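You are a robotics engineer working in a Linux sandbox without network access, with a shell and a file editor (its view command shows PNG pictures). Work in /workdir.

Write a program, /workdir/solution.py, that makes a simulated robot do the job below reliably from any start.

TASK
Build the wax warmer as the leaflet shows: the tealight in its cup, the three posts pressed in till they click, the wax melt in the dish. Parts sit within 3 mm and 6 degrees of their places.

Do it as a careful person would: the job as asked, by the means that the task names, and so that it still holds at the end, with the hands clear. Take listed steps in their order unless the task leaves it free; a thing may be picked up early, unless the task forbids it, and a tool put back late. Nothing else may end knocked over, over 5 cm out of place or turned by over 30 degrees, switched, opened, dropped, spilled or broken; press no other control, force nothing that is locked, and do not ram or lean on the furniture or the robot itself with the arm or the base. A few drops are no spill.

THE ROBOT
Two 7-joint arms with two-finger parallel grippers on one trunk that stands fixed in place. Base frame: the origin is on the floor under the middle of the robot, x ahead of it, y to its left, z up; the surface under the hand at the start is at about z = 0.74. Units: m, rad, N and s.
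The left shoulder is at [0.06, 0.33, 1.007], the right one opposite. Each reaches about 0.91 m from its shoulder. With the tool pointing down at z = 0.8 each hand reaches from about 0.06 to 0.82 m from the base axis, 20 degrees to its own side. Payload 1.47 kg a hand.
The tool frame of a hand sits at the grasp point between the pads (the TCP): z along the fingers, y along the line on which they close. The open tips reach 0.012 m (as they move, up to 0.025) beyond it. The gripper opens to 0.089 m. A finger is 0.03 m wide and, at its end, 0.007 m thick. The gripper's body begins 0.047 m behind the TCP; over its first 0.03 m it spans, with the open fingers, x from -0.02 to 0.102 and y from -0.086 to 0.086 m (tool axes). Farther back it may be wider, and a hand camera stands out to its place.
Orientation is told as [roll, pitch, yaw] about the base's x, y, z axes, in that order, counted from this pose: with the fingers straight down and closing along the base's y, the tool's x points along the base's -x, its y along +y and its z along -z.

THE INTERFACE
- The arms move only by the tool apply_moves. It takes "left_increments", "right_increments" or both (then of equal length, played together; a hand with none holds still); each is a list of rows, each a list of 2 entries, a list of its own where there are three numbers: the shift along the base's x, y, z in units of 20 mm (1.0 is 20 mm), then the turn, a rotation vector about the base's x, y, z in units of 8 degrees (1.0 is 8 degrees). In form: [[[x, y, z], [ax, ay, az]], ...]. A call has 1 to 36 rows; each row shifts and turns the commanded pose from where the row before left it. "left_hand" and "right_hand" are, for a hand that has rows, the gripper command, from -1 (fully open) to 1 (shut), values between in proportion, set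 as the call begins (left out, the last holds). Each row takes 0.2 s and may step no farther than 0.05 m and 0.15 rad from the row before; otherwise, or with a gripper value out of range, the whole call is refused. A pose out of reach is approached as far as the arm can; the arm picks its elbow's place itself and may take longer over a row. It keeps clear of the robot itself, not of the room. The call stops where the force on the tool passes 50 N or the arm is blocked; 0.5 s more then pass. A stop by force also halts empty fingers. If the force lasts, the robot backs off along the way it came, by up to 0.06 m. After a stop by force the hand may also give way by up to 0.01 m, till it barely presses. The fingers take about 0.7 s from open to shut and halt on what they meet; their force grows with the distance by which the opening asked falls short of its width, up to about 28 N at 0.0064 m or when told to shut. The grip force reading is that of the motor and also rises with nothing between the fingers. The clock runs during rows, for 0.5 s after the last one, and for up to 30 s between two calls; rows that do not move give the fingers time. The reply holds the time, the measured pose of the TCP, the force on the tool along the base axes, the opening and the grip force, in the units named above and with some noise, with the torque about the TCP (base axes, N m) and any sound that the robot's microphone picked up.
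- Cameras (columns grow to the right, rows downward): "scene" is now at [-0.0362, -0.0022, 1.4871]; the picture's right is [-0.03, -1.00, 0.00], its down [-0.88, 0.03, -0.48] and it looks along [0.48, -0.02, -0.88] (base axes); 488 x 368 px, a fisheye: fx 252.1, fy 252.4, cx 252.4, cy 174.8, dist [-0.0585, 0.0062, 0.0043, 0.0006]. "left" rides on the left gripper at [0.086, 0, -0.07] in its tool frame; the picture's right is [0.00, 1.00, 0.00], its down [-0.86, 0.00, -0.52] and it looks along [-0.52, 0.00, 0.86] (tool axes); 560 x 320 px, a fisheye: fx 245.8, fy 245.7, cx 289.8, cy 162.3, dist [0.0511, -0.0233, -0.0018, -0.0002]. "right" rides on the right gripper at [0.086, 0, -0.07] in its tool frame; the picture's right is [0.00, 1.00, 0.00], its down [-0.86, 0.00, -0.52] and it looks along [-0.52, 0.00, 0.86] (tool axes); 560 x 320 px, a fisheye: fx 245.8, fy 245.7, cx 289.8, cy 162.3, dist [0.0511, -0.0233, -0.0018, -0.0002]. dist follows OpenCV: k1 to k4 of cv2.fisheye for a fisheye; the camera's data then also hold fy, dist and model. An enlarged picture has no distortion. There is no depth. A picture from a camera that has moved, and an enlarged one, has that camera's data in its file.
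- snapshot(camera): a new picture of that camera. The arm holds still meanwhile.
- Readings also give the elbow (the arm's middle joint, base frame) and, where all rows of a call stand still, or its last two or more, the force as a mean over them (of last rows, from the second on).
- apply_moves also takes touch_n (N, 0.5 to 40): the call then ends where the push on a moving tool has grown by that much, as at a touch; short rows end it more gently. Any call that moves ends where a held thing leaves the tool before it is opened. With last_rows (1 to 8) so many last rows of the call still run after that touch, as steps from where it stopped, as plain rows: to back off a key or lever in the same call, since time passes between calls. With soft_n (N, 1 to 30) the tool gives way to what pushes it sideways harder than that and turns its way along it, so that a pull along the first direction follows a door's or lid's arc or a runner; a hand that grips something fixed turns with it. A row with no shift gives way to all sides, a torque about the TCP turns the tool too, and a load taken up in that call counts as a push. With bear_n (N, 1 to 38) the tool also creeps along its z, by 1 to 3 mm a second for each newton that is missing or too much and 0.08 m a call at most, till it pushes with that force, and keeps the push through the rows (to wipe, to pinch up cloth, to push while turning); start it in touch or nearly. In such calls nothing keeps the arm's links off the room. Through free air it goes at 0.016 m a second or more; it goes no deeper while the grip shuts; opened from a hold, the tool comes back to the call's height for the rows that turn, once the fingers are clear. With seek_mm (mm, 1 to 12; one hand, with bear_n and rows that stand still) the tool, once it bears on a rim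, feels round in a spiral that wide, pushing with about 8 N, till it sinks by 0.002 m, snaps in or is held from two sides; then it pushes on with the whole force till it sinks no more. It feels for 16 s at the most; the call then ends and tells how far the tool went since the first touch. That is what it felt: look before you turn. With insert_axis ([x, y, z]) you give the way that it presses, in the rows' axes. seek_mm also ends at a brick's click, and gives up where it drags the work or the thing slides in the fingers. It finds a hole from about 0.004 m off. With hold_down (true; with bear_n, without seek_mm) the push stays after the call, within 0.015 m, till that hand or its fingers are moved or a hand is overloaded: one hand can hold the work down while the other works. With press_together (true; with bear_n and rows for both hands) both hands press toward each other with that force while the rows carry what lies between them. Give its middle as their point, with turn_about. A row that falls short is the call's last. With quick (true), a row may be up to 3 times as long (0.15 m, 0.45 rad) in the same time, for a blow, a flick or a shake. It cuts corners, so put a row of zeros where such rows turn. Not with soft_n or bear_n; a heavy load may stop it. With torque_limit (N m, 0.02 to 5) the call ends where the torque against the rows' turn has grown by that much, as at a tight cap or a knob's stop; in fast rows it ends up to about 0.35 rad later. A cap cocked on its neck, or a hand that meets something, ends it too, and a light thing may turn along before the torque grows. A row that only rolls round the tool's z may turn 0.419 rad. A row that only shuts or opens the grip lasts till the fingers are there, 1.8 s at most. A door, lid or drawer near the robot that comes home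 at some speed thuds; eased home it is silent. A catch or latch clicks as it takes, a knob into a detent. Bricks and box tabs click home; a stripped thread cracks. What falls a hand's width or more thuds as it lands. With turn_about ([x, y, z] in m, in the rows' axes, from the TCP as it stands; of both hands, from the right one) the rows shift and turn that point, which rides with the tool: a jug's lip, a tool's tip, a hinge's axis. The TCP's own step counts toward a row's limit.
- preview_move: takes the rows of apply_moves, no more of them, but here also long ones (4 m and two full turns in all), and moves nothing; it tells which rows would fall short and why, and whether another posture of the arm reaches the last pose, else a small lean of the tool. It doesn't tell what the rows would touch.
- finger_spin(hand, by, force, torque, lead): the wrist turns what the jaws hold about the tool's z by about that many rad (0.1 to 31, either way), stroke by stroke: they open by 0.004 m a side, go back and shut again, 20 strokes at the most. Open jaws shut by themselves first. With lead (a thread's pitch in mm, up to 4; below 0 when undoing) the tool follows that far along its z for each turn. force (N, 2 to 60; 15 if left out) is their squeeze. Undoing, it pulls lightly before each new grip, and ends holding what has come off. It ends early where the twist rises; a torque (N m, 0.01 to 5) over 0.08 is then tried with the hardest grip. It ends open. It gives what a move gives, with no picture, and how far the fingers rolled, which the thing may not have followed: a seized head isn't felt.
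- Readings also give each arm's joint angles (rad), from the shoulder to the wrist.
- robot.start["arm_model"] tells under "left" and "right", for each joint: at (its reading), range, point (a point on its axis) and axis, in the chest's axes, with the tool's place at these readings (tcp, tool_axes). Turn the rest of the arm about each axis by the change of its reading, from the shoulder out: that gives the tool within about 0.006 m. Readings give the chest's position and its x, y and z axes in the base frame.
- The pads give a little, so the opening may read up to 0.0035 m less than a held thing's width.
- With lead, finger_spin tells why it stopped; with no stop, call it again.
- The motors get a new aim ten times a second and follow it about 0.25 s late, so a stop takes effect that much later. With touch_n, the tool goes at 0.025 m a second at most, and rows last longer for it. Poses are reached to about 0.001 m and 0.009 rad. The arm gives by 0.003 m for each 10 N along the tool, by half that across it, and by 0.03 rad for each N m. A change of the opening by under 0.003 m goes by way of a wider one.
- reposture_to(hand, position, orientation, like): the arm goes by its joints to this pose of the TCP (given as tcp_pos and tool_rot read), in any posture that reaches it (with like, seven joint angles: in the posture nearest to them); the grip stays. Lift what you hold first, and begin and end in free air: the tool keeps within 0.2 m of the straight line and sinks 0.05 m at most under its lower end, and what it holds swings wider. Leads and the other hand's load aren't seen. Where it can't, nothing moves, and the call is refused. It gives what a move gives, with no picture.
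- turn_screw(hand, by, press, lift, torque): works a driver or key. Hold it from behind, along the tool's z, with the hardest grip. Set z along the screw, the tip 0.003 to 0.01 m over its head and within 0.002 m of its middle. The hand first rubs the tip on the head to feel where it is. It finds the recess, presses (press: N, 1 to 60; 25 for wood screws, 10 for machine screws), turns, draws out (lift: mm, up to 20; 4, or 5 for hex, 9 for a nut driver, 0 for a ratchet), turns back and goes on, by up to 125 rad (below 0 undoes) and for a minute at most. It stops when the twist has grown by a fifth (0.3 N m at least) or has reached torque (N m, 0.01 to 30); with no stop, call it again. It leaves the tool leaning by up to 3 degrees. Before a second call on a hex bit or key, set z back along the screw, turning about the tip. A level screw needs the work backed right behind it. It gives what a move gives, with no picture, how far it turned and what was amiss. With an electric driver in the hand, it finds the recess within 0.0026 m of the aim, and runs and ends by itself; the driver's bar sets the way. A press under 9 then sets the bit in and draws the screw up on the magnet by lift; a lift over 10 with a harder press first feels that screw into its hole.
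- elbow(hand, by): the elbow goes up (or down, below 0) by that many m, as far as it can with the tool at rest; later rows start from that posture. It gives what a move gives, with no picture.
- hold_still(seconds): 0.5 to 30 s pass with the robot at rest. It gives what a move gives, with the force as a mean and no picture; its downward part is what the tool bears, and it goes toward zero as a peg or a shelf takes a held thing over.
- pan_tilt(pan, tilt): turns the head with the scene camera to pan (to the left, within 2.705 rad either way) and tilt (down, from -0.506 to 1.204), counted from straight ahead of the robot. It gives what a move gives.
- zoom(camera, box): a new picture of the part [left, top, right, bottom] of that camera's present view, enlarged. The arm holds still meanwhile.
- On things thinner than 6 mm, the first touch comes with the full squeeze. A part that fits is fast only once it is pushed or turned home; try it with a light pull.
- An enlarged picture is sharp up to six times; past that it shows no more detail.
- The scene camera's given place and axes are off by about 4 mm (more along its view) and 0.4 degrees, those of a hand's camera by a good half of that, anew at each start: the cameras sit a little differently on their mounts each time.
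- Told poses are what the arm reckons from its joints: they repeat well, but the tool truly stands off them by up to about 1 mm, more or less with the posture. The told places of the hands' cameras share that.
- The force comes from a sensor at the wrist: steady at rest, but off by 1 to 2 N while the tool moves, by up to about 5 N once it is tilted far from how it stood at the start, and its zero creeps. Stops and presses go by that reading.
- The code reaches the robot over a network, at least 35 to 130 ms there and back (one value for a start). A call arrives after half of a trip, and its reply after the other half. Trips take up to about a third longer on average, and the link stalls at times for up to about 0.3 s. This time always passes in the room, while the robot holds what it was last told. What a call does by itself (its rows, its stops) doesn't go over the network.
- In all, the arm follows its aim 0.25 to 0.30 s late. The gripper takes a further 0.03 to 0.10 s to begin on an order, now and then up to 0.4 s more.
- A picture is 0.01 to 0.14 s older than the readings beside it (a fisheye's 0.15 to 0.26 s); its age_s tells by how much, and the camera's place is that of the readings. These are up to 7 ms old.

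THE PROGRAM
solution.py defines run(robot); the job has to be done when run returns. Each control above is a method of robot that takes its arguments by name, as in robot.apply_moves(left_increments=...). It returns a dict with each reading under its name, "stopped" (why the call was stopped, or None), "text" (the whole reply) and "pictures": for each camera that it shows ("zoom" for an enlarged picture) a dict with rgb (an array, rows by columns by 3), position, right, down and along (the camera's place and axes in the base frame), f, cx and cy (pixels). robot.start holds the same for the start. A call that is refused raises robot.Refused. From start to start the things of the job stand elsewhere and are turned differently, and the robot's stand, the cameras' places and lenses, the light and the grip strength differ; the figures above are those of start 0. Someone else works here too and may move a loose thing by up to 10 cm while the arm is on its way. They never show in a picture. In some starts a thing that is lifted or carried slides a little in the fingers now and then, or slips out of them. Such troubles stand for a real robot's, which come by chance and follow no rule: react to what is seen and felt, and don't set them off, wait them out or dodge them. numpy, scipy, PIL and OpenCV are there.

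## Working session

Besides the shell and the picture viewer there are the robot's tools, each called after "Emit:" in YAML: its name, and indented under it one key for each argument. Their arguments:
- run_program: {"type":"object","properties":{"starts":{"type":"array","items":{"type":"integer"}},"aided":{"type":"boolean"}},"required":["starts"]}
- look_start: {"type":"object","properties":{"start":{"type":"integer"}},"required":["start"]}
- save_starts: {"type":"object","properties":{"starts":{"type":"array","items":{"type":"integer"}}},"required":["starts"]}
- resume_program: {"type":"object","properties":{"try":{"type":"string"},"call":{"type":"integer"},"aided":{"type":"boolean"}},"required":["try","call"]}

Start 0 reads:
time: 0.0
left_tcp_pos: [0.4465, 0.1242, 1.0373]
left_tool_rot: [0.0, 0.002, 0.004]
left_contact_force: [0.0, 0.0, 0.0]
left_ft_torque: [0.0, 0.0, 0.0]
left_grip_width: 0.0888
left_grip_force: 0.0
left_joint angles: [0.712, -0.141, -0.208, 1.99, -0.03, 1.292, -2.625]
left_elbow: [0.074, 0.332, 1.3041]
right_tcp_pos: [0.385, -0.2566, 1.0664]
right_tool_rot: [0.0, 0.0, 0.0]
right_contact_force: [0.0, 0.0, 0.0]
right_ft_torque: [0.0, 0.0, 0.0]
right_grip_width: 0.0888
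right_grip_force: 0.1
right_joint angles: [1.278, -0.749, -0.723, 2.194, -0.468, 1.559, -2.431]
right_elbow: [0.044, -0.5039, 1.248]
chest position: [0.0, 0.0, 1.007]
chest axes: [[1.0, 0.0004, 0.0], [-0.0004, 1.0, 0.0], [0.0, 0.0, 1.0]]
head pan, tilt: [-0.033, 1.068]
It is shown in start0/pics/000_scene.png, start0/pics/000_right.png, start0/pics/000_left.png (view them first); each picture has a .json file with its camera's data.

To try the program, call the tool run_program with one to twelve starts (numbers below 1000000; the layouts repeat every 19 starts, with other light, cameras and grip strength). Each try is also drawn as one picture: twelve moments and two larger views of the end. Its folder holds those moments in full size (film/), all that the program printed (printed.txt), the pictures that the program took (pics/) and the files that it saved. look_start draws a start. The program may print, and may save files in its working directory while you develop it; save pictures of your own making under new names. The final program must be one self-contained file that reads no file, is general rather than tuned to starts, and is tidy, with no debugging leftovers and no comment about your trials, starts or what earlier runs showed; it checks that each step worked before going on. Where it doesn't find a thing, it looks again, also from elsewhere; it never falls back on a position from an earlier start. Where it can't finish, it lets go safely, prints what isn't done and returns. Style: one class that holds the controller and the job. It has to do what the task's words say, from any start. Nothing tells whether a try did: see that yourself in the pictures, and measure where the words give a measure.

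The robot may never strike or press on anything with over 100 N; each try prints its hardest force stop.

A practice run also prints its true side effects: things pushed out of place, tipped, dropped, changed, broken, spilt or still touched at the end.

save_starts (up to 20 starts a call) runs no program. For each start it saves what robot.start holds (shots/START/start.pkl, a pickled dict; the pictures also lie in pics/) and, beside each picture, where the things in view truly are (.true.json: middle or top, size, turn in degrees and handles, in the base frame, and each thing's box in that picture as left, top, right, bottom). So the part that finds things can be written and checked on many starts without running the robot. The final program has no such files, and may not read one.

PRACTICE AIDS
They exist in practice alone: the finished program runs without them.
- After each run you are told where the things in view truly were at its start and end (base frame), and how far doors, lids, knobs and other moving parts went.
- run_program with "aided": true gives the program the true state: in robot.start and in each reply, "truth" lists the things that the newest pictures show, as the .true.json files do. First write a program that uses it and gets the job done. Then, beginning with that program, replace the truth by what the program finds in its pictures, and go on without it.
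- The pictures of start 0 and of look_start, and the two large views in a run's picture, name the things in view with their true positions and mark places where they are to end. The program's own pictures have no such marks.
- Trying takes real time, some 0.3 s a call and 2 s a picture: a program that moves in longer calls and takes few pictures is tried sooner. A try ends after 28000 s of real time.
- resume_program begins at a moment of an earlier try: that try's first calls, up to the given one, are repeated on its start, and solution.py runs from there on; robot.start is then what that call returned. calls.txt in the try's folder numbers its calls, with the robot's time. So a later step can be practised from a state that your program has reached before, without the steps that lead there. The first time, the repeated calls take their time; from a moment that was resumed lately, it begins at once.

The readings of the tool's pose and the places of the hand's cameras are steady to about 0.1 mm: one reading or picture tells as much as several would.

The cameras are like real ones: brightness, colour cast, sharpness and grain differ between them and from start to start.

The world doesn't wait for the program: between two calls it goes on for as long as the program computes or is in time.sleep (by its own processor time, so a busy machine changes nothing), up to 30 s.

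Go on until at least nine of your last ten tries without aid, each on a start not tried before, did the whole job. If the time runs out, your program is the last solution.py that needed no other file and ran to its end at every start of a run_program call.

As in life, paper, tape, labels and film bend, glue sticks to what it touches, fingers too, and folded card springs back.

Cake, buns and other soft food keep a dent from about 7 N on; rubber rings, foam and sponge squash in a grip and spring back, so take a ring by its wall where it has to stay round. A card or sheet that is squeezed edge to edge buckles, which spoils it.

```bash
cd /workdir; ls -laR . | head -50; cat start0/pics/*.json; nproc; free -g; python -c "import cv2, scipy, numpy; print(cv2.__version__, scipy.__version__, numpy.__version__)"; pip list 2>/dev/null
```

```text
.:
total 16
drwxr-xr-x  4 agent agent 4096 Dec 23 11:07 .
drwxr-xr-x 22 root  root  4096 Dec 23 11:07 ..
drwxr-xr-x  2 agent agent 4096 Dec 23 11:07 pics
drwxr-xr-x  3 agent agent 4096 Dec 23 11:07 start0

./pics:
total 8
drwxr-xr-x 2 agent agent 4096 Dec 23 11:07 .
drwxr-xr-x 4 agent agent 4096 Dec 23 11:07 ..

./start0:
total 12
drwxr-xr-x 3 agent agent 4096 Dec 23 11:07 .
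drwxr-xr-x 4 agent agent 4096 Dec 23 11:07 ..
drwxr-xr-x 2 agent agent 4096 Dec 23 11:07 pics

./start0/pics:
total 708
drwxr-xr-x 2 agent agent   4096 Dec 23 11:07 .
drwxr-xr-x 3 agent agent   4096 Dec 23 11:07 ..
-rw-r--r-- 1 agent agent    270 Jan  1  1970 000_left.json
-rw-r--r-- 1 agent agent 235306 Jan  1  1970 000_left.png
-rw-r--r-- 1 agent agent    275 Jan  1  1970 000_right.json
-rw-r--r-- 1 agent agent 239395 Jan  1  1970 000_right.png
-rw-r--r-- 1 agent agent    275 Jan  1  1970 000_scene.json
-rw-r--r-- 1 agent agent 225050 Jan  1  1970 000_scene.png
{"position": [0.362, 0.1234, 1.1077], "right": [-0.003, 1.0, -0.0012], "down": [0.856, 0.0031, 0.5169], "along": [0.5169, 0.0005, -0.856], "f": 245.8, "cx": 289.8, "cy": 162.3, "fy": 245.7, "dist": [0.0511, -0.0233, -0.0018, -0.0002], "model": "fisheye", "age_s": 0.193}{"position": [0.299, -0.2563, 1.1358], "right": [-0.0001, 1.0, -0.0008], "down": [0.8555, 0.0006, 0.5179], "along": [0.5179, -0.0006, -0.8555], "f": 245.8, "cx": 289.8, "cy": 162.3, "fy": 245.7, "dist": [0.0511, -0.0233, -0.0018, -0.0002], "model": "fisheye", "age_s": 0.249}{"position": [-0.0362, -0.0022, 1.4871], "right": [-0.0331, -0.9995, 0.0], "down": [-0.8761, 0.029, -0.4813], "along": [0.481, -0.0159, -0.8766], "f": 252.1, "cx": 252.4, "cy": 174.8, "fy": 252.4, "dist": [-0.0585, 0.0062, 0.0043, 0.0006], "model": "fisheye", "age_s": 0.222}2
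               total        used        free      shared  buff/cache   available
Mem:               3           0           3           0           0           3
Swap:              0           0           0
4.12.0 1.16.1 2.3.5
```

View /workdir/start0/pics/000_scene.png

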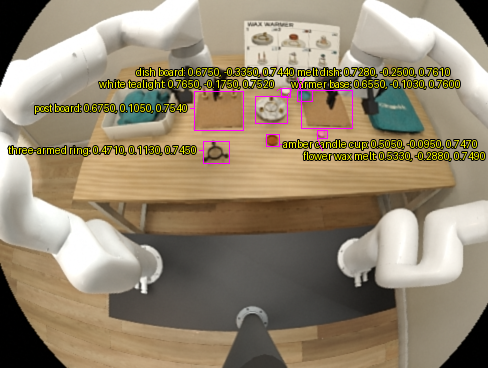

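View /workdir/start0/pics/000_right.png

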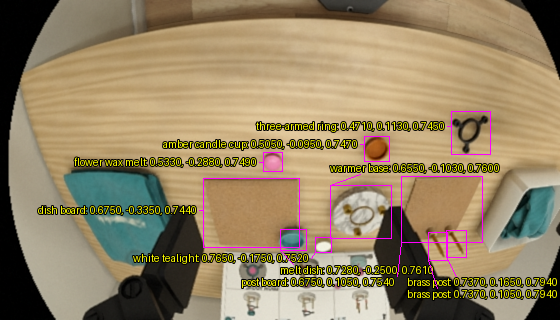

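View /workdir/start0/pics/000_left.png

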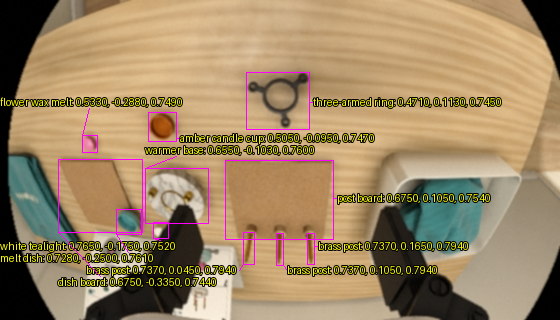

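Emit:
save_starts:
  starts: [0,1,2,3,4,5,6,7,8,9,10,11,12,13,14,15,16,17,18]

```text
shots/0: start.pkl, pics/000_scene.true.json, pics/000_right.true.json, pics/000_left.true.json
shots/1: start.pkl, pics/000_scene.true.json, pics/000_right.true.json, pics/000_left.true.json
shots/2: start.pkl, pics/000_scene.true.json, pics/000_right.true.json, pics/000_left.true.json
shots/3: start.pkl, pics/000_scene.true.json, pics/000_right.true.json, pics/000_left.true.json
shots/4: start.pkl, pics/000_scene.true.json, pics/000_right.true.json, pics/000_left.true.json
shots/5: start.pkl, pics/000_scene.true.json, pics/000_right.true.json, pics/000_left.true.json
shots/6: start.pkl, pics/000_scene.true.json, pics/000_right.true.json, pics/000_left.true.json
shots/7: start.pkl, pics/000_scene.true.json, pics/000_right.true.json, pics/000_left.true.json
shots/8: start.pkl, pics/000_scene.true.json, pics/000_right.true.json, pics/000_left.true.json
shots/9: start.pkl, pics/000_scene.true.json, pics/000_right.true.json, pics/000_left.true.json
shots/10: start.pkl, pics/000_scene.true.json, pics/000_right.true.json, pics/000_left.true.json
shots/11: start.pkl, pics/000_scene.true.json, pics/000_right.true.json, pics/000_left.true.json
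shots/12: start.pkl, pics/000_scene.true.json, pics/000_right.true.json, pics/000_left.true.json
shots/13: start.pkl, pics/000_scene.true.json, pics/000_right.true.json, pics/000_left.true.json
shots/14: start.pkl, pics/000_scene.true.json, pics/000_right.true.json, pics/000_left.true.json
shots/15: start.pkl, pics/000_scene.true.json, pics/000_right.true.json, pics/000_left.true.json
shots/16: start.pkl, pics/000_scene.true.json, pics/000_right.true.json, pics/000_left.true.json
shots/17: start.pkl, pics/000_scene.true.json, pics/000_right.true.json, pics/000_left.true.json
shots/18: start.pkl, pics/000_scene.true.json, pics/000_right.true.json, pics/000_left.true.json
```

Emit:
look_start:
  start: 0

```text
time: 0.0
left_tcp_pos: [0.4465, 0.1242, 1.0373]
left_tool_rot: [0.0, 0.002, 0.004]
left_contact_force: [0.0, 0.0, 0.0]
left_ft_torque: [0.0, 0.0, 0.0]
left_grip_width: 0.0888
left_grip_force: 0.0
left_joint angles: [0.712, -0.141, -0.208, 1.99, -0.03, 1.292, -2.625]
left_elbow: [0.074, 0.332, 1.3041]
right_tcp_pos: [0.385, -0.2566, 1.0664]
right_tool_rot: [0.0, 0.0, 0.0]
right_contact_force: [0.0, 0.0, 0.0]
right_ft_torque: [0.0, 0.0, 0.0]
right_grip_width: 0.0888
right_grip_force: 0.1
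right_joint angles: [1.278, -0.749, -0.723, 2.194, -0.468, 1.559, -2.431]
right_elbow: [0.044, -0.5039, 1.248]
chest position: [0.0, 0.0, 1.007]
chest axes: [[1.0, 0.0004, 0.0], [-0.0004, 1.0, 0.0], [0.0, 0.0, 1.0]]
head pan, tilt: [-0.033, 1.068]
pictures: runs/002_start0/pics/000_scene.png, runs/002_start0/pics/000_right.png, runs/002_start0/pics/000_left.png
```

```bash
cd /workdir; cat shots/0/pics/000_left.true.json; echo; python -c "
import pickle
d=pickle.load(open('shots/0/start.pkl','rb'))
for k,v in d.items():
    if k=='pictures':
        for c,p in v.items(): print(c,{a:(b if a!='rgb' else b.shape) for a,b in p.items()})
    else: print(k,repr(v))
"
```

```text
{"time_s": 0.0, "things": [{"name": "warmer base", "centre": [0.655, -0.103, 0.76], "size": [0.126, 0.126, 0.04], "yaw": -94.0, "tilt": 0, "foot_top_z": [0.74, 0.78], "box": [145, 168, 208, 223]}, {"name": "amber candle cup", "centre": [0.505, -0.095, 0.747], "size": [0.046, 0.046, 0.015], "yaw": -131.0, "tilt": 0, "foot_top_z": [0.74, 0.755], "box": [148, 112, 176, 141]}, {"name": "white tealight", "centre": [0.765, -0.175, 0.752], "size": [0.038, 0.038, 0.025], "yaw": -157.0, "tilt": 0, "foot_top_z": [0.74, 0.765], "box": [153, 222, 168, 238]}, {"name": "three-armed ring", "centre": [0.471, 0.113, 0.745], "size": [0.092, 0.082, 0.01], "yaw": -80.0, "tilt": 0, "foot_top_z": [0.74, 0.75], "box": [246, 72, 309, 129]}, {"name": "melt dish", "centre": [0.728, -0.25, 0.761], "size": [0.058, 0.058, 0.024], "yaw": 161.0, "tilt": 0, "foot_top_z": [0.749, 0.773], "box": [116, 209, 141, 234]}, {"name": "flower wax melt", "centre": [0.533, -0.288, 0.749], "size": [0.034, 0.034, 0.018], "yaw": -140.0, "tilt": 0, "foot_top_z": [0.74, 0.758], "box": [82, 135, 97, 152]}, {"name": "brass post", "centre": [0.737, 0.165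, 0.794], "size": [0.01, 0.01, 0.091], "yaw": 90.0, "tilt": 0, "foot_top_z": [0.749, 0.84], "box": [307, 233, 314, 264]}, {"name": "brass post", "centre": [0.737, 0.105, 0.794], "size": [0.01, 0.01, 0.091], "yaw": 90.0, "tilt": 0, "foot_top_z": [0.749, 0.84], "box": [276, 233, 283, 265]}, {"name": "brass post", "centre": [0.737, 0.045, 0.794], "size": [0.01, 0.01, 0.091], "yaw": 90.0, "tilt": 0, "foot_top_z": [0.749, 0.84], "box": [243, 232, 254, 264]}, {"name": "post board", "centre": [0.675, 0.105, 0.754], "size": [0.19, 0.2, 0.029], "yaw": -90.0, "tilt": 0, "foot_top_z": [0.74, 0.769], "box": [225, 160, 333, 239]}, {"name": "dish board", "centre": [0.675, -0.335, 0.744], "size": [0.19, 0.2, 0.009], "yaw": -90.0, "tilt": 0, "foot_top_z": [0.74, 0.749], "box": [58, 159, 142, 232]}]}
stopped None
text 'time: 0.0\nleft_tcp_pos: [0.4465, 0.1242, 1.0373]\nleft_tool_rot: [0.0, 0.002, 0.004]\nleft_contact_force: [0.0, 0.0, 0.0]\nleft_ft_torque: [0.0, 0.0, 0.0]\nleft_grip_width: 0.0888\nleft_grip_force: 0.0\nleft_joint angles: [0.712, -0.141, -0.208, 1.99, -0.03, 1.292, -2.625]\nleft_elbow: [0.074, 0.332, 1.3041]\nright_tcp_pos: [0.385, -0.2566, 1.0664]\nright_tool_rot: [0.0, 0.0, 0.0]\nright_contact_force: [0.0, 0.0, 0.0]\nright_ft_torque: [0.0, 0.0, 0.0]\nright_grip_width: 0.0888\nright_grip_force: 0.1\nright_joint angles: [1.278, -0.749, -0.723, 2.194, -0.468, 1.559, -2.431]\nright_elbow: [0.044, -0.5039, 1.248]\nchest position: [0.0, 0.0, 1.007]\nchest axes: [[1.0, 0.0004, 0.0], [-0.0004, 1.0, 0.0], [0.0, 0.0, 1.0]]\nhead pan, tilt: [-0.033, 1.068]'
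time 0.0
left_tcp_pos [0.4465, 0.1242, 1.0373]
left_tool_rot [0.0, 0.002, 0.004]
left_contact_force [0.0, 0.0, 0.0]
left_ft_torque [0.0, 0.0, 0.0]
left_grip_width 0.0888
left_grip_force 0.0
left_joint angles [0.712, -0.141, -0.208, 1.99, -0.03, 1.292, -2.625]
left_elbow [0.074, 0.332, 1.3041]
right_tcp_pos [0.385, -0.2566, 1.0664]
right_tool_rot [0.0, 0.0, 0.0]
right_contact_force [0.0, 0.0, 0.0]
right_ft_torque [0.0, 0.0, 0.0]
right_grip_width 0.0888
right_grip_force 0.1
right_joint angles [1.278, -0.749, -0.723, 2.194, -0.468, 1.559, -2.431]
right_elbow [0.044, -0.5039, 1.248]
chest position [0.0, 0.0, 1.007]
chest axes [[1.0, 0.0004, 0.0], [-0.0004, 1.0, 0.0], [0.0, 0.0, 1.0]]
head pan, tilt [-0.033, 1.068]
scene {'position': array([-0.0362, -0.0022,  1.4871]), 'right': array([-0.0331, -0.9995,  0.    ]), 'down': array([-0.8761,  0.029 , -0.4813]), 'along': array([ 0.481 , -0.0159, -0.8766]), 'f': 252.1, 'cx': 252.4, 'cy': 174.8, 'fy': 252.4, 'dist': array([-0.0585,  0.0062,  0.0043,  0.0006]), 'model': 'fisheye', 'age_s': 0.222, 'rgb': (368, 488, 3)}
right {'position': array([ 0.299 , -0.2563,  1.1358]), 'right': array([-1.e-04,  1.e+00, -8.e-04]), 'down': array([8.555e-01, 6.000e-04, 5.179e-01]), 'along': array([ 5.179e-01, -6.000e-04, -8.555e-01]), 'f': 245.8, 'cx': 289.8, 'cy': 162.3, 'fy': 245.7, 'dist': array([ 0.0511, -0.0233, -0.0018, -0.0002]), 'model': 'fisheye', 'age_s': 0.249, 'rgb': (320, 560, 3)}
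left {'position': array([0.362 , 0.1234, 1.1077]), 'right': array([-0.003 ,  1.    , -0.0012]), 'down': array([0.856 , 0.0031, 0.5169]), 'along': array([ 5.169e-01,  5.000e-04, -8.560e-01]), 'f': 245.8, 'cx': 289.8, 'cy': 162.3, 'fy': 245.7, 'dist': array([ 0.0511, -0.0233, -0.0018, -0.0002]), 'model': 'fisheye', 'age_s': 0.193, 'rgb': (320, 560, 3)}
arm_model {'left': {'at': [0.71192, -0.14172, -0.20769, 1.98933, -0.02915, 1.29172, -2.6248], 'range': [[-3.05433, 3.05433], [-2.02458, 2.05949], [-3.05433, 3.05433], [-0.05236, 3.15905], [-3.05433, 3.05433], [-1.65806, 3.10669], [-3.05433, 3.05433]], 'point': [[0.06, 0.33, 0.0], [0.06, 0.33, 0.0], [0.0287, 0.357, 0.2901], [0.0743, 0.332, 0.2973], [0.3806, 0.1615, 0.2772], [0.3806, 0.1615, 0.2772], [0.4466, 0.124, 0.1801]], 'axis': [[0.0, 0.0, -1.0], [0.6533, 0.7571, 0.0], [0.1069, -0.0922, -0.99], [0.4847, 0.8742, -0.0291], [-0.8366, 0.473, 0.2762], [0.4919, 0.8707, -0.0011], [0.0011, 0.0007, 1.0]], 'slides': [False, False, False, False, False, False, False], 'tcp': [0.4465, 0.1239, 0.0303], 'tool_axes': [[-1.0, -0.0025, 0.0011], [-0.0025, 1.0, -0.0007], [-0.0011, -0.0007, -1.0]]}, 'right': {'at': [1.27776, -0.74927, -0.72344, 2.19388, -0.46792, 1.55823, -2.43142], 'range': [[-3.05433, 3.05433], [-2.02458, 2.05949], [-3.05433, 3.05433], [-0.05236, 3.15905], [-3.05433, 3.05433], [-1.65806, 3.10669], [-3.05433, 3.05433]], 'point': [[0.06, -0.33, 0.0], [0.06, -0.33, 0.0], [0.0023, -0.5211, 0.2145], [0.0439, -0.5035, 0.2413], [0.3271, -0.3062, 0.3062], [0.3271, -0.3062, 0.3062], [0.3847, -0.2567, 0.2092]], 'axis': [[0.0, 0.0, 1.0], [-0.9574, 0.2889, 0.0], [-0.1968, -0.6521, 0.7321], [-0.5776, 0.6805, 0.4509], [0.7582, 0.6519, -0.0126], [-0.6519, 0.7583, -0.0002], [0.0001, -0.0002, -1.0]], 'slides': [False, False, False, False,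 False, False, False], 'tcp': [0.3847, -0.2567, 0.0594], 'tool_axes': [[-1.0, 0.0, -0.0001], [0.0, 1.0, -0.0002], [0.0001, -0.0002, -1.0]]}}
```

```bash
cd /workdir; python -c "
from PIL import Image
for k,(a,b) in enumerate([(0,9),(9,19)]):
    W=Image.new('RGB',(488*3,230*4))
    for i in range(a,b):
        W.paste(Image.open(f'shots/{i}/pics/000_scene.png').crop((0,0,488,230)),(((i-a)%3)*488,((i-a)//3)*230))
    W.save(f'pics/all{k}.png')
"
```

```text
(no output)
```

View /workdir/pics/all0.png

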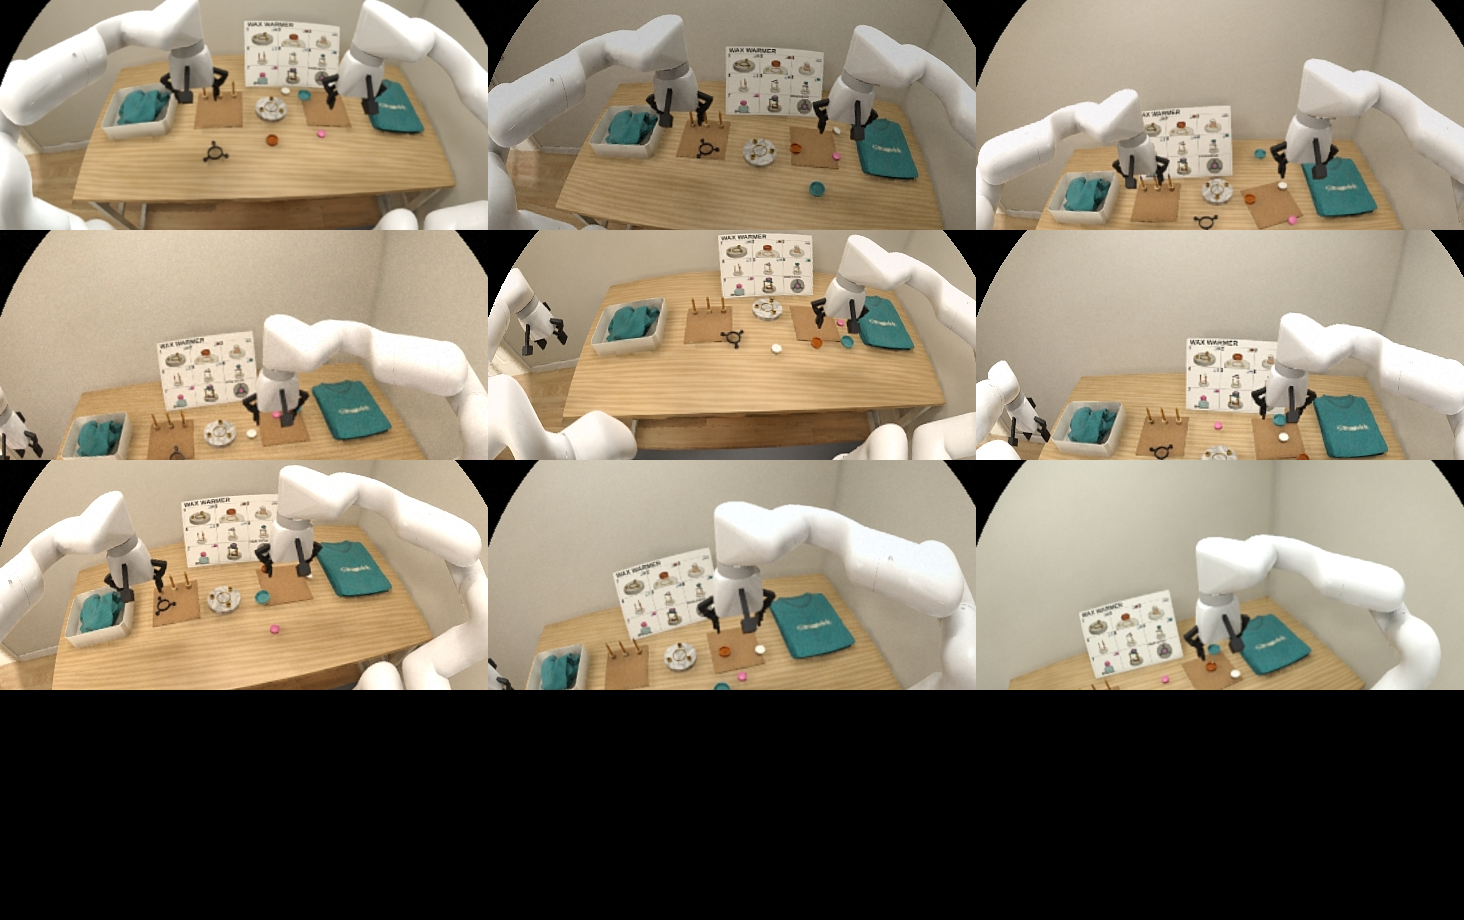

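View /workdir/pics/all1.png

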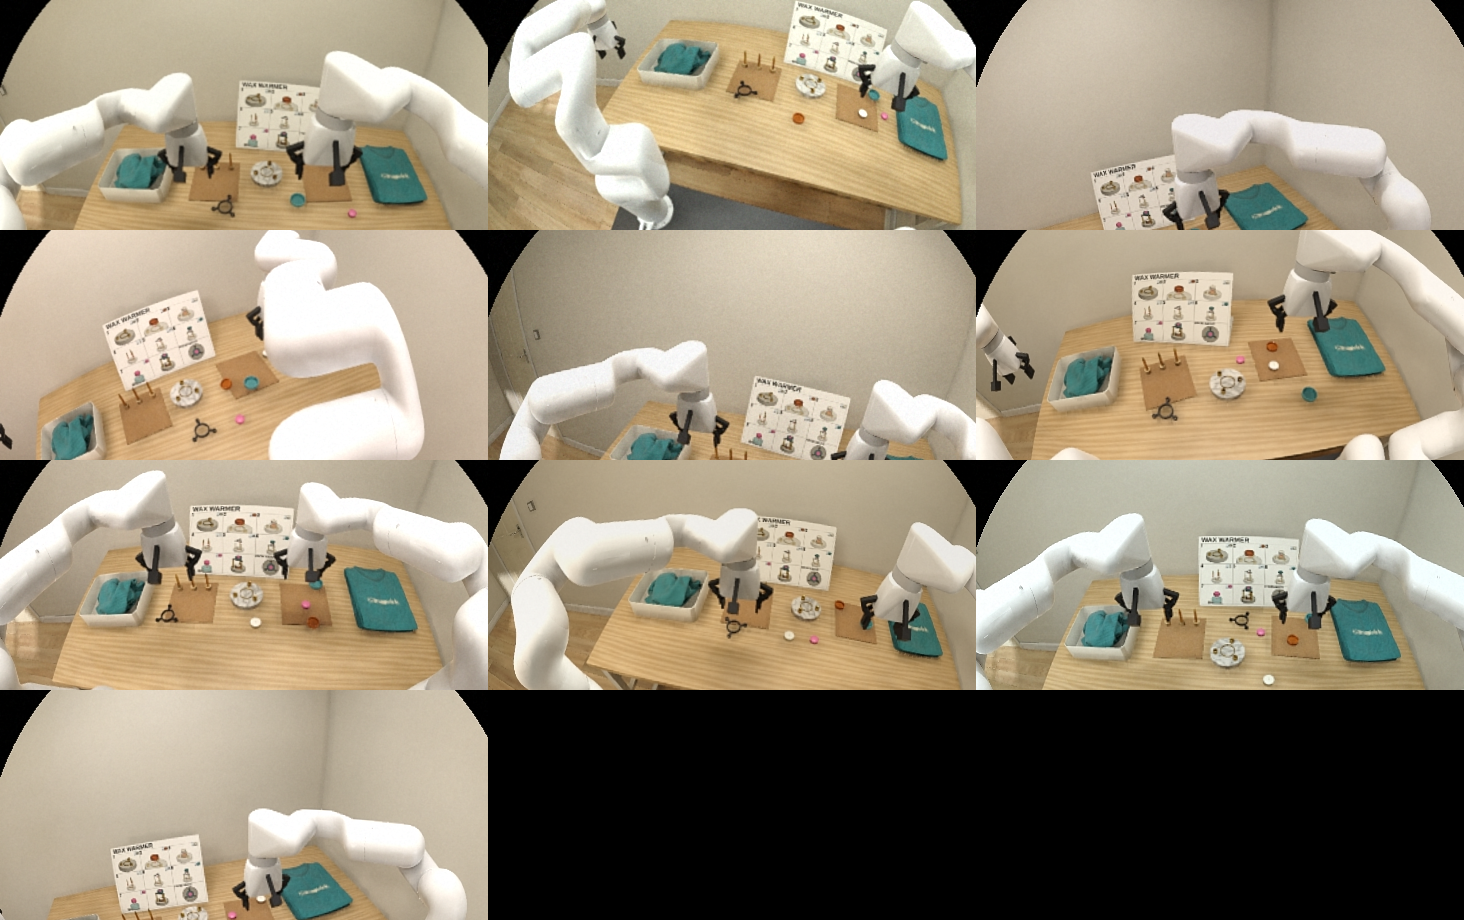

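```bash
cd /workdir; cat > tab.py <<'E'
import pickle,json,glob,numpy as np
for i in range(19):
    d=pickle.load(open(f'shots/{i}/start.pkl','rb'))
    T={}
    for f in glob.glob(f'shots/{i}/pics/*.true.json'):
        for t in json.load(open(f))['things']:
            T[(t['name'],tuple(t['centre']))]=t
    print(i,'L',d['left_tcp_pos'],np.round(d['left_tool_rot'],2),'R',d['right_tcp_pos'],np.round(d['right_tool_rot'],2),d['head pan, tilt'],d['chest position'])
    print('   ',' | '.join(f"{k[0].split()[-1][:5]} {k[1][0]:.3f},{k[1][1]:.3f},{t['foot_top_z'][0]:.3f} {t['yaw']:.0f}" for k,t in sorted(T.items())))
    if i==0: S={}
    for k,t in T.items(): S.setdefault(k[0],set()).add(tuple(t['size']))
print(S)
E
python tab.py
```

```text
0 L [0.4465, 0.1242, 1.0373] [0. 0. 0.] R [0.385, -0.2566, 1.0664] [0. 0. 0.] [-0.033, 1.068] [0.0, 0.0, 1.007]
    cup 0.505,-0.095,0.740 -131 | post 0.737,0.045,0.749 90 | post 0.737,0.105,0.749 90 | post 0.737,0.165,0.749 90 | board 0.675,-0.335,0.740 -90 | melt 0.533,-0.288,0.740 -140 | dish 0.728,-0.250,0.749 161 | board 0.675,0.105,0.740 -90 | ring 0.471,0.113,0.740 -80 | base 0.655,-0.103,0.740 -94 | teali 0.765,-0.175,0.740 -157
1 L [0.4209, 0.1927, 1.0514] [0. 0. 0.] R [0.4129, -0.2091, 1.0656] [0. 0. 0.] [0.087, 0.977] [0.0001, 0.0001, 1.007]
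    cup 0.597,-0.157,0.749 -135 | post 0.687,0.145,0.749 90 | post 0.687,0.205,0.749 90 | post 0.687,0.265,0.749 90 | board 0.625,-0.235,0.740 -90 | melt 0.577,-0.324,0.749 -24 | dish 0.422,-0.228,0.740 -124 | board 0.625,0.205,0.740 -90 | ring 0.574,0.192,0.749 -61 | base 0.563,-0.018,0.740 57 | teali 0.720,-0.347,0.738 46
2 L [0.4884, 0.2161, 1.0028] [ 0. -0.  0.] R [0.4142, -0.2064, 1.0924] [ 0. -0.  0.] [-0.052, 0.768] [0.0, -0.0001, 1.007]Traceback (most recent call last):
  File "/workdir/tab.py", line 9, in <module>
    print('   ',' | '.join(f"{k[0].split()[-1][:5]} {k[1][0]:.3f},{k[1][1]:.3f},{t['foot_top_z'][0]:.3f} {t['yaw']:.0f}" for k,t in sorted(T.items())))
                ~~~~~~~~~~^^^^^^^^^^^^^^^^^^^^^^^^^^^^^^^^^^^^^^^^^^^^^^^^^^^^^^^^^^^^^^^^^^^^^^^^^^^^^^^^^^^^^^^^^^^^^^^^^^^^^^^^^^^^^^^^^^^^^^^^^^^^
  File "/workdir/tab.py", line 9, in <genexpr>
    print('   ',' | '.join(f"{k[0].split()[-1][:5]} {k[1][0]:.3f},{k[1][1]:.3f},{t['foot_top_z'][0]:.3f} {t['yaw']:.0f}" for k,t in sorted(T.items())))
                                                                                 ~^^^^^^^^^^^^^^
KeyError: 'foot_top_z'
```

```bash
cd /workdir; sed -i "s/t\['foot_top_z'\]\[0\]/t.get('foot_top_z',[0])[0]/; s/t\['yaw'\]/t.get('yaw',999)/; s/t\['size'\]/t.get('size',[])/" tab.py; python tab.py; cat shots/2/pics/000_scene.true.json
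```

```text
0 L [0.4465, 0.1242, 1.0373] [0. 0. 0.] R [0.385, -0.2566, 1.0664] [0. 0. 0.] [-0.033, 1.068] [0.0, 0.0, 1.007]
    cup 0.505,-0.095,0.740 -131 | post 0.737,0.045,0.749 90 | post 0.737,0.105,0.749 90 | post 0.737,0.165,0.749 90 | board 0.675,-0.335,0.740 -90 | melt 0.533,-0.288,0.740 -140 | dish 0.728,-0.250,0.749 161 | board 0.675,0.105,0.740 -90 | ring 0.471,0.113,0.740 -80 | base 0.655,-0.103,0.740 -94 | teali 0.765,-0.175,0.740 -157
1 L [0.4209, 0.1927, 1.0514] [0. 0. 0.] R [0.4129, -0.2091, 1.0656] [0. 0. 0.] [0.087, 0.977] [0.0001, 0.0001, 1.007]
    cup 0.597,-0.157,0.749 -135 | post 0.687,0.145,0.749 90 | post 0.687,0.205,0.749 90 | post 0.687,0.265,0.749 90 | board 0.625,-0.235,0.740 -90 | melt 0.577,-0.324,0.749 -24 | dish 0.422,-0.228,0.740 -124 | board 0.625,0.205,0.740 -90 | ring 0.574,0.192,0.749 -61 | base 0.563,-0.018,0.740 57 | teali 0.720,-0.347,0.738 46
2 L [0.4884, 0.2161, 1.0028] [ 0. -0.  0.] R [0.4142, -0.2064, 1.0924] [ 0. -0.  0.] [-0.052, 0.768] [0.0, -0.0001, 1.007]
    cup 0.616,-0.121,0.749 -177 | post 0.687,0.195,0.749 90 | post 0.687,0.255,0.749 90 | post 0.687,0.315,0.749 90 | board 0.599,-0.207,0.740 -75 | melt 0.502,-0.273,0.738 -65 | dish 0.893,-0.201,0.740 34 | board 0.625,0.255,0.740 -90 | t-shi 0.623,0.584,0.000 999 | ring 0.507,0.049,0.740 94 | base 0.662,0.005,0.740 89 | leafl 0.857,0.150,0.740 -89 | teali 0.675,-0.265,0.749 -147
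3 L [0.3543, 0.6017, 1.0548] [0. 0. 0.] R [0.4368, -0.153, 1.0134] [0. 0. 0.] [-0.164, 0.757] [-0.0, -0.0001, 1.0069]
    cup 0.464,-0.068,0.740 -118 | post 0.687,0.145,0.749 90 | post 0.687,0.205,0.749 90 | post 0.687,0.265,0.749 90 | board 0.640,-0.246,0.740 -92 | melt 0.684,-0.233,0.749 -168 | dish 0.704,-0.319,0.749 -57 | t-shi 0.623,0.534,0.000 999 | ring 0.517,0.185,0.729 32 | base 0.621,0.005,0.740 -98 | baske 0.620,0.540,0.740 -90 | teali 0.603,-0.116,0.740 -108
4 L [0.3931, 0.5519, 1.0543] [0. 0. 0.] R [0.4322, -0.2806, 0.9985] [ 0. -0. -0.] [-0.04, 1.133] [-0.0, 0.0001, 1.0067]
    cup 0.559,-0.314,0.739 -81 | post 0.737,0.045,0.749 90 | post 0.737,0.105,0.749 90 | post 0.737,0.165,0.749 90 | board 0.675,-0.335,0.740 -90 | melt 0.683,-0.457,0.740 67 | dish 0.568,-0.450,0.739 -105 | t-shi 0.673,0.434,0.000 999 | ring 0.591,0.017,0.740 -17 | base 0.742,-0.137,0.740 1 | baske 0.670,0.440,0.740 -90 | teali 0.527,-0.150,0.740 159
5 L [0.3414, 0.6148, 1.0043] [ 0.  0. -0.] R [0.4394, -0.1455, 1.0215] [0. 0. 0.] [-0.002, 0.785] [-0.0001, 0.0001, 1.007]
    cup 0.458,-0.278,0.738 -63 | post 0.637,0.195,0.749 90 | post 0.637,0.255,0.749 90 | post 0.637,0.315,0.749 90 | board 0.570,-0.197,0.740 -88 | melt 0.627,0.037,0.740 15 | dish 0.642,-0.210,0.749 -100 | t-shi 0.573,0.584,0.000 999 | ring 0.489,0.255,0.749 -17 | base 0.456,0.028,0.740 -24 | baske 0.570,0.590,0.740 -90 | leafl 0.803,-0.038,0.740 -94 | teali 0.556,-0.214,0.749 -161
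6 L [0.4274, 0.1768, 1.0442] [ 0. -0. -0.] R [0.4161, -0.2029, 1.0387] [0. 0. 0.] [-0.22, 1.016] [0.0, 0.0002, 1.007]
    cup 0.711,-0.236,0.749 138 | post 0.687,0.095,0.749 90 | post 0.687,0.155,0.749 90 | post 0.687,0.215,0.749 90 | board 0.625,-0.285,0.740 -90 | melt 0.418,-0.191,0.740 78 | dish 0.557,-0.181,0.732 135 | board 0.625,0.155,0.740 -90 | t-shi 0.623,0.484,0.000 999 | ring 0.614,0.192,0.749 174 | base 0.582,-0.036,0.740 106 | teali 0.642,-0.397,0.740 90
7 L [0.3105, 0.6423, 1.0399] [-0.  0.  0.] R [0.3768, -0.1062, 1.0867] [0. 0. 0.] [-0.241, 0.84] [0.0, -0.0, 1.007]
    cup 0.557,-0.094,0.749 -76 | post 0.637,0.245,0.749 90 | post 0.637,0.305,0.749 90 | post 0.637,0.365,0.749 90 | board 0.575,-0.135,0.740 -90 | melt 0.439,-0.132,0.740 44 | dish 0.396,-0.051,0.740 149 | t-shi 0.573,0.634,0.000 999 | ring 0.385,0.190,0.740 77 | base 0.572,0.077,0.740 -97 | baske 0.570,0.640,0.740 -90 | teali 0.528,-0.224,0.749 46
8 L [0.4627, 0.6532, 1.0128] [0. 0. 0.] R [0.4056, -0.2223, 1.0836] [0. 0. 0.] [-0.468, 0.691] [0.0, 0.0002, 1.007]
    cup 0.643,-0.287,0.749 -172 | post 0.687,0.145,0.749 90 | post 0.687,0.205,0.749 90 | post 0.687,0.265,0.749 90 | board 0.626,-0.279,0.740 -88 | melt 0.670,-0.090,0.740 -131 | dish 0.727,-0.337,0.749 -46 | t-shi 0.623,0.534,0.000 999 | ring 0.499,0.219,0.737 62 | base 0.461,0.006,0.740 -10 | baske 0.620,0.540,0.740 -90 | teali 0.557,-0.354,0.749 -125
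9 L [0.4312, 0.1682, 1.0069] [0. 0. 0.] R [0.3626, -0.1502, 1.0875] [ 0. -0.  0.] [0.017, 0.834] [-0.0001, 0.0, 1.007]
    cup 0.732,-0.296,0.739 -178 | post 0.687,0.095,0.749 90 | post 0.687,0.155,0.749 90 | post 0.687,0.215,0.749 90 | melt 0.468,-0.372,0.740 40 | dish 0.527,-0.161,0.740 -107 | board 0.625,0.155,0.740 -90 | t-shi 0.623,0.484,0.000 999 | ring 0.508,0.102,0.740 -108 | base 0.656,-0.048,0.740 -106 | baske 0.620,0.490,0.740 -90 | teali 0.739,-0.378,0.736 -54
10 L [0.4761, 0.6359, 0.9943] [ 0. -0.  0.] R [0.4094, -0.2155, 1.079] [0. 0. 0.] [0.272, 1.164] [0.0002, 0.0, 1.007]
    cup 0.523,-0.046,0.740 -129 | post 0.737,0.095,0.749 90 | post 0.737,0.155,0.749 90 | post 0.737,0.215,0.749 90 | board 0.675,-0.285,0.740 -90 | melt 0.673,-0.417,0.740 -88 | dish 0.761,-0.362,0.749 -80 | t-shi 0.673,0.484,0.000 999 | ring 0.593,0.167,0.749 178 | base 0.702,-0.071,0.740 -17 | baske 0.670,0.490,0.740 -90 | teali 0.629,-0.302,0.749 71
11 L [0.3568, 0.5988, 1.0343] [-0.  0.  0.] R [0.4238, -0.1863, 1.0715] [0. 0. 0.] [-0.476, 0.586] [-0.0001, -0.0, 1.0067]
    cup 0.729,-0.114,0.740 13 | post 0.687,0.145,0.749 90 | post 0.687,0.205,0.749 90 | post 0.687,0.265,0.749 90 | board 0.625,-0.235,0.740 -90 | melt 0.591,-0.367,0.740 -20 | dish 0.667,-0.242,0.749 10 | t-shi 0.623,0.534,0.000 999 | ring 0.485,-0.057,0.740 -94 | base 0.615,-0.030,0.740 -85 | baske 0.620,0.540,0.740 -90 | teali 0.641,-0.169,0.749 -31
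12 L [0.4013, 0.5387, 1.0952] [-0. -0.  0.] R [0.4088, -0.3441, 1.0781] [ 0.  0. -0.] [-0.476, 0.951] [0.0001, 0.0, 1.007]
    cup 0.550,-0.236,0.736 -34 | post 0.637,0.045,0.749 90 | post 0.637,0.105,0.749 90 | post 0.637,0.165,0.749 90 | board 0.575,-0.335,0.740 -90 | melt 0.388,-0.216,0.740 -96 | dish 0.504,-0.321,0.749 -6 | t-shi 0.573,0.434,0.000 999 | ring 0.404,-0.071,0.740 31 | base 0.581,-0.082,0.740 -88 | baske 0.570,0.440,0.740 -90 | teali 0.630,-0.461,0.740 118
13 L [0.462, 0.2429, 1.0421] [0. 0. 0.] R [0.4184, -0.1977, 1.0239] [0. 0. 0.] [0.225, 0.621] [0.0, 0.0001, 1.007]
    cup 0.368,-0.327,0.740 73 | post 0.637,0.145,0.749 90 | post 0.637,0.205,0.749 90 | post 0.637,0.265,0.749 90 | board 0.575,-0.235,0.740 -90 | melt 0.461,-0.205,0.737 58 | dish 0.615,-0.142,0.749 22 | board 0.575,0.205,0.740 -90 | t-shi 0.573,0.534,0.000 999 | ring 0.382,0.122,0.740 -31 | base 0.587,0.001,0.740 172 | baske 0.570,0.540,0.740 -90 | teali 0.536,-0.246,0.749 56
14 L [0.3913, 0.5551, 1.0691] [0. 0. 0.] R [0.3936, -0.2436, 1.0918] [-0.  0.  0.] [-0.136, 1.037] [-0.0002, -0.0, 1.007]
    cup 0.629,-0.280,0.749 -28 | post 0.576,0.214,0.749 101 | post 0.587,0.155,0.749 101 | post 0.598,0.096,0.749 101 | board 0.579,-0.289,0.740 -88 | melt 0.583,-0.143,0.740 -47 | dish 0.390,-0.362,0.740 93 | t-shi 0.573,0.484,0.000 999 | ring 0.392,0.156,0.735 18 | base 0.471,-0.079,0.740 -177 | baske 0.570,0.490,0.740 -90 | teali 0.527,-0.260,0.749 17
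15 L [0.409, 0.2169, 1.0599] [0. 0. 0.] R [0.4847, -0.1259, 0.9902] [ 0. -0.  0.] [0.023, 1.019] [-0.0002, 0.0, 1.0069]
    cup 0.478,-0.204,0.749 -9 | post 0.637,0.195,0.749 90 | post 0.637,0.255,0.749 90 | post 0.637,0.315,0.749 90 | board 0.575,-0.185,0.740 -90 | melt 0.559,-0.185,0.749 -122 | dish 0.666,-0.237,0.749 -103 | board 0.575,0.255,0.740 -90 | ring 0.513,0.339,0.749 -89 | base 0.598,0.042,0.740 -103 | leafl 0.814,0.076,0.740 -94 | teali 0.474,0.005,0.740 172
16 L [0.4523, 0.0985, 0.9873] [0. 0. 0.] R [0.376, -0.2709, 1.073] [ 0.  0. -0.] [0.182, 0.922] [0.0, 0.0, 1.0069]
    cup 0.755,-0.286,0.749 69 | post 0.737,0.045,0.749 90 | post 0.737,0.105,0.749 90 | post 0.737,0.165,0.749 90 | melt 0.553,-0.168,0.740 141 | dish 0.665,-0.400,0.749 115 | board 0.675,0.105,0.740 -90 | t-shi 0.673,0.434,0.000 999 | ring 0.562,0.132,0.740 -162 | base 0.702,-0.132,0.740 -69 | teali 0.550,-0.069,0.740 131
17 L [0.4099, 0.2148, 1.0438] [0. 0. 0.] R [0.4254, -0.182, 1.0213] [0. 0. 0.] [0.023, 0.883] [-0.0, 0.0001, 1.007]
    cup 0.556,-0.230,0.749 118 | post 0.637,0.145,0.749 90 | post 0.637,0.205,0.749 90 | post 0.637,0.265,0.749 90 | board 0.584,-0.247,0.740 -96 | melt 0.600,-0.110,0.740 -130 | dish 0.660,-0.327,0.749 138 | board 0.575,0.205,0.740 -90 | t-shi 0.573,0.534,0.000 999 | ring 0.666,-0.024,0.740 -4 | base 0.497,0.019,0.740 9 | teali 0.385,-0.124,0.740 158
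18 L [0.463, 0.6524, 1.0527] [0. 0. 0.] R [0.4855, -0.2369, 1.0025] [0. 0. 0.] [-0.337, 0.616] [0.0001, 0.0, 1.0069]
    cup 0.566,-0.202,0.738 -105 | post 0.737,0.145,0.749 90 | post 0.737,0.205,0.749 90 | post 0.737,0.265,0.749 90 | board 0.667,-0.257,0.740 -96 | melt 0.679,-0.188,0.749 -170 | dish 0.526,-0.337,0.740 -75 | t-shi 0.673,0.534,0.000 999 | ring 0.565,0.016,0.740 121 | base 0.714,-0.028,0.740 100 | baske 0.670,0.540,0.740 -90 | teali 0.728,-0.333,0.749 53
{'warmer base': {(0.126, 0.126, 0.04)}, 'amber candle cup': {(0.046, 0.046, 0.015)}, 'white tealight': {(0.038, 0.038, 0.025)}, 'three-armed ring': {(0.092, 0.082, 0.01)}, 'melt dish': {(0.058, 0.058, 0.024)}, 'flower wax melt': {(0.034, 0.034, 0.018)}, 'brass post': {(0.01, 0.01, 0.091)}, 'post board': {(0.19, 0.2, 0.029)}, 'dish board': {(0.19, 0.2, 0.009)}, 'wax warmer leaflet': {(0.42, 0.193, 0.265)}, 'teal t-shirt': {()}, 'washing basket': {(0.3, 0.23, 0.085)}}
{"time_s": 0.0, "things": [{"name": "warmer base", "centre": [0.662, 0.005, 0.76], "size": [0.126, 0.126, 0.04], "yaw": 89.0, "tilt": 0, "foot_top_z": [0.74, 0.78], "box": [225, 179, 258, 206]}, {"name": "amber candle cup", "centre": [0.616, -0.121, 0.756], "size": [0.046, 0.046, 0.015], "yaw": -177.0, "tilt": 0, "foot_top_z": [0.749, 0.764], "box": [269, 194, 280, 205]}, {"name": "white tealight", "centre": [0.675, -0.265, 0.761], "size": [0.038, 0.038, 0.025], "yaw": -147.0, "tilt": 0, "foot_top_z": [0.749, 0.774], "box": [302, 181, 311, 191]}, {"name": "three-armed ring", "centre": [0.507, 0.049, 0.745], "size": [0.092, 0.082, 0.01], "yaw": 94.0, "tilt": 0, "foot_top_z": [0.74, 0.75], "box": [218, 215, 242, 235]}, {"name": "melt dish", "centre": [0.893, -0.201, 0.752], "size": [0.058, 0.058, 0.024], "yaw": 34.0, "tilt": 0, "foot_top_z": [0.74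, 0.764], "box": [278, 149, 290, 160]}, {"name": "flower wax melt", "centre": [0.502, -0.273, 0.755], "size": [0.034, 0.034, 0.018], "yaw": -65.0, "tilt": 23, "foot_top_z": [0.738, 0.771], "box": [311, 215, 322, 226]}, {"name": "brass post", "centre": [0.687, 0.315, 0.794], "size": [0.01, 0.01, 0.091], "yaw": 90.0, "tilt": 0, "foot_top_z": [0.749, 0.84]}, {"name": "brass post", "centre": [0.687, 0.255, 0.794], "size": [0.01, 0.01, 0.091], "yaw": 90.0, "tilt": 0, "foot_top_z": [0.749, 0.84]}, {"name": "brass post", "centre": [0.687, 0.195, 0.794], "size": [0.01, 0.01, 0.091], "yaw": 90.0, "tilt": 0, "foot_top_z": [0.749, 0.84]}, {"name": "post board", "centre": [0.625, 0.255, 0.754], "size": [0.19, 0.2, 0.029], "yaw": -90.0, "tilt": 0, "foot_top_z": [0.74, 0.769], "box": [153, 182, 206, 224]}, {"name": "dish board", "centre": [0.599, -0.207, 0.744], "size": [0.19, 0.2, 0.009], "yaw": -75.0, "tilt": 0, "foot_top_z": [0.74, 0.749], "box": [264, 180, 329, 230]}, {"name": "wax warmer leaflet", "centre": [0.857, 0.15, 0.873], "size": [0.42, 0.193, 0.265], "yaw": -89.0, "tilt": 0, "foot_top_z": [0.74, 1.005], "box": [163, 106, 256, 180]}, {"name": "teal t-shirt", "centre": [0.623, 0.584, 0.79], "corners": [[0.536, 0.498, 0.811], [0.718, 0.482, 0.759], [0.704, 0.679, 0.748], [0.578, 0.702, 0.754]], "top_z": 0.885, "own_corners": [[0.722, 0.541, 0.746], [0.69, 0.56, 0.745], [0.72, 0.624, 0.775], [0.72, 0.609, 0.748]], "lies_open": 0.12, "neck": [0.564, 0.606, 0.822], "box": [86, 177, 136, 214]}]}
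```

```bash
cd /workdir; python - <<'E'
import pickle,json,glob,numpy as np
for i in range(19):
    T={}
    for f in glob.glob(f'shots/{i}/pics/*.true.json'):
        for t in json.load(open(f))['things']:
            T[(t['name'],tuple(t['centre']))]=t
    print(i,[(k[0],k[1],t['tilt']) for k,t in T.items() if t.get('tilt')])
E
cat > solution.py <<'E'
import numpy as np
def run(robot):
    r=robot.zoom(camera='scene',box=[232,38,342,122])
    print({k:(v if k!='rgb' else v.shape) for k,v in r['pictures']['zoom'].items()})
    print(r['text'])
    for j in range(3):
        for i in range(3):
            robot.zoom(camera='scene',box=[236+i*32,50+j*20,236+i*32+38,50+j*20+28])
    print(dir(robot))
E
```

```text
0 []
1 [('white tealight', (0.72, -0.347, 0.757), 16)]
2 [('flower wax melt', (0.502, -0.273, 0.755), 23)]
3 [('three-armed ring', (0.517, 0.185, 0.752), 17)]
4 [('amber candle cup', (0.559, -0.314, 0.753), 14), ('three-armed ring', (0.591, 0.017, 0.754), 11), ('melt dish', (0.568, -0.45, 0.753), 3)]
5 [('amber candle cup', (0.458, -0.278, 0.753), 14)]
6 [('white tealight', (0.642, -0.397, 0.757), 16), ('melt dish', (0.557, -0.181, 0.758), 22)]
7 []
8 [('three-armed ring', (0.499, 0.219, 0.75), 8)]
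9 [('amber candle cup', (0.732, -0.296, 0.756), 24), ('white tealight', (0.739, -0.378, 0.759), 24), ('three-armed ring', (0.508, 0.102, 0.75), 8)]
10 []
11 []
12 [('amber candle cup', (0.55, -0.236, 0.755), 23)]
13 [('flower wax melt', (0.461, -0.205, 0.754), 19)]
14 [('three-armed ring', (0.392, 0.156, 0.748), 8)]
15 []
16 [('three-armed ring', (0.562, 0.132, 0.752), 8)]
17 []
18 [('amber candle cup', (0.566, -0.202, 0.755), 21)]
```

Emit:
run_program:
  starts: [1]
  aided: true

```text
start 1: the program ran to its end; ended at 1 s after 10 calls; force stops 0; side effects: none; picture: runs/003_start1/film.png
truly, at the start (base frame, m): warmer base middle [0.563, -0.018, 0.76], turned 57.0 degrees; amber candle cup middle [0.597, -0.157, 0.756], turned -135.0 degrees; white tealight middle [0.72, -0.347, 0.757], turned 46.0 degrees; three-armed ring middle [0.574, 0.192, 0.754], turned -61.0 degrees; melt dish middle [0.422, -0.228, 0.752], turned -124.0 degrees; flower wax melt middle [0.577, -0.324, 0.758], turned -24.0 degrees; brass post middle [0.687, 0.265, 0.794], turned 90.0 degrees; brass post middle [0.687, 0.205, 0.794], turned 90.0 degrees; brass post middle [0.687, 0.145, 0.794], turned 90.0 degrees; post board middle [0.625, 0.205, 0.754], turned -90.0 degrees; dish board middle [0.625, -0.235, 0.744], turned -90.0 degrees
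truly, at the end (base frame, m): warmer base middle [0.563, -0.018, 0.76], turned 57.0 degrees; amber candle cup middle [0.597, -0.157, 0.756], turned -135.0 degrees; white tealight middle [0.72, -0.347, 0.757], turned 46.0 degrees; three-armed ring middle [0.574, 0.192, 0.754], turned -61.0 degrees; melt dish middle [0.422, -0.228, 0.752], turned -124.0 degrees; flower wax melt middle [0.577, -0.324, 0.758], turned -24.0 degrees; brass post middle [0.687, 0.265, 0.794], turned 90.0 degrees; brass post middle [0.687, 0.205, 0.794], turned 90.0 degrees; brass post middle [0.687, 0.145, 0.794], turned 90.0 degrees; post board middle [0.625, 0.205, 0.754], turned -90.0 degrees; dish board middle [0.625, -0.235, 0.744], turned -90.0 degrees
{'position': array([-0.0305,  0.0062,  1.4933]), 'right': array([ 0.0867, -0.9962,  0.    ]), 'down': array([-0.8262, -0.0719, -0.5588]), 'along': array([ 0.5567,  0.0485, -0.8293]), 'f': 935.8, 'cx': 85.9, 'cy': 650.0, 'age_s': 0.179, 'rgb': (488, 488, 3)}
3.71 times; it has an f, cx and cy of its own
['Refused', '__class__', '__delattr__', '__dict__', '__dir__', '__doc__', '__eq__', '__firstlineno__', '__format__', '__ge__', '__getattr__', '__getattribute__', '__getstate__', '__gt__', '__hash__', '__init__', '__init_subclass__', '__le__', '__lt__', '__module__', '__ne__', '__new__', '__reduce__', '__reduce_ex__', '__repr__', '__setattr__', '__sizeof__', '__static_attributes__', '__str__', '__subclasshook__', '__weakref__', '_answer', '_n', 'start']
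```

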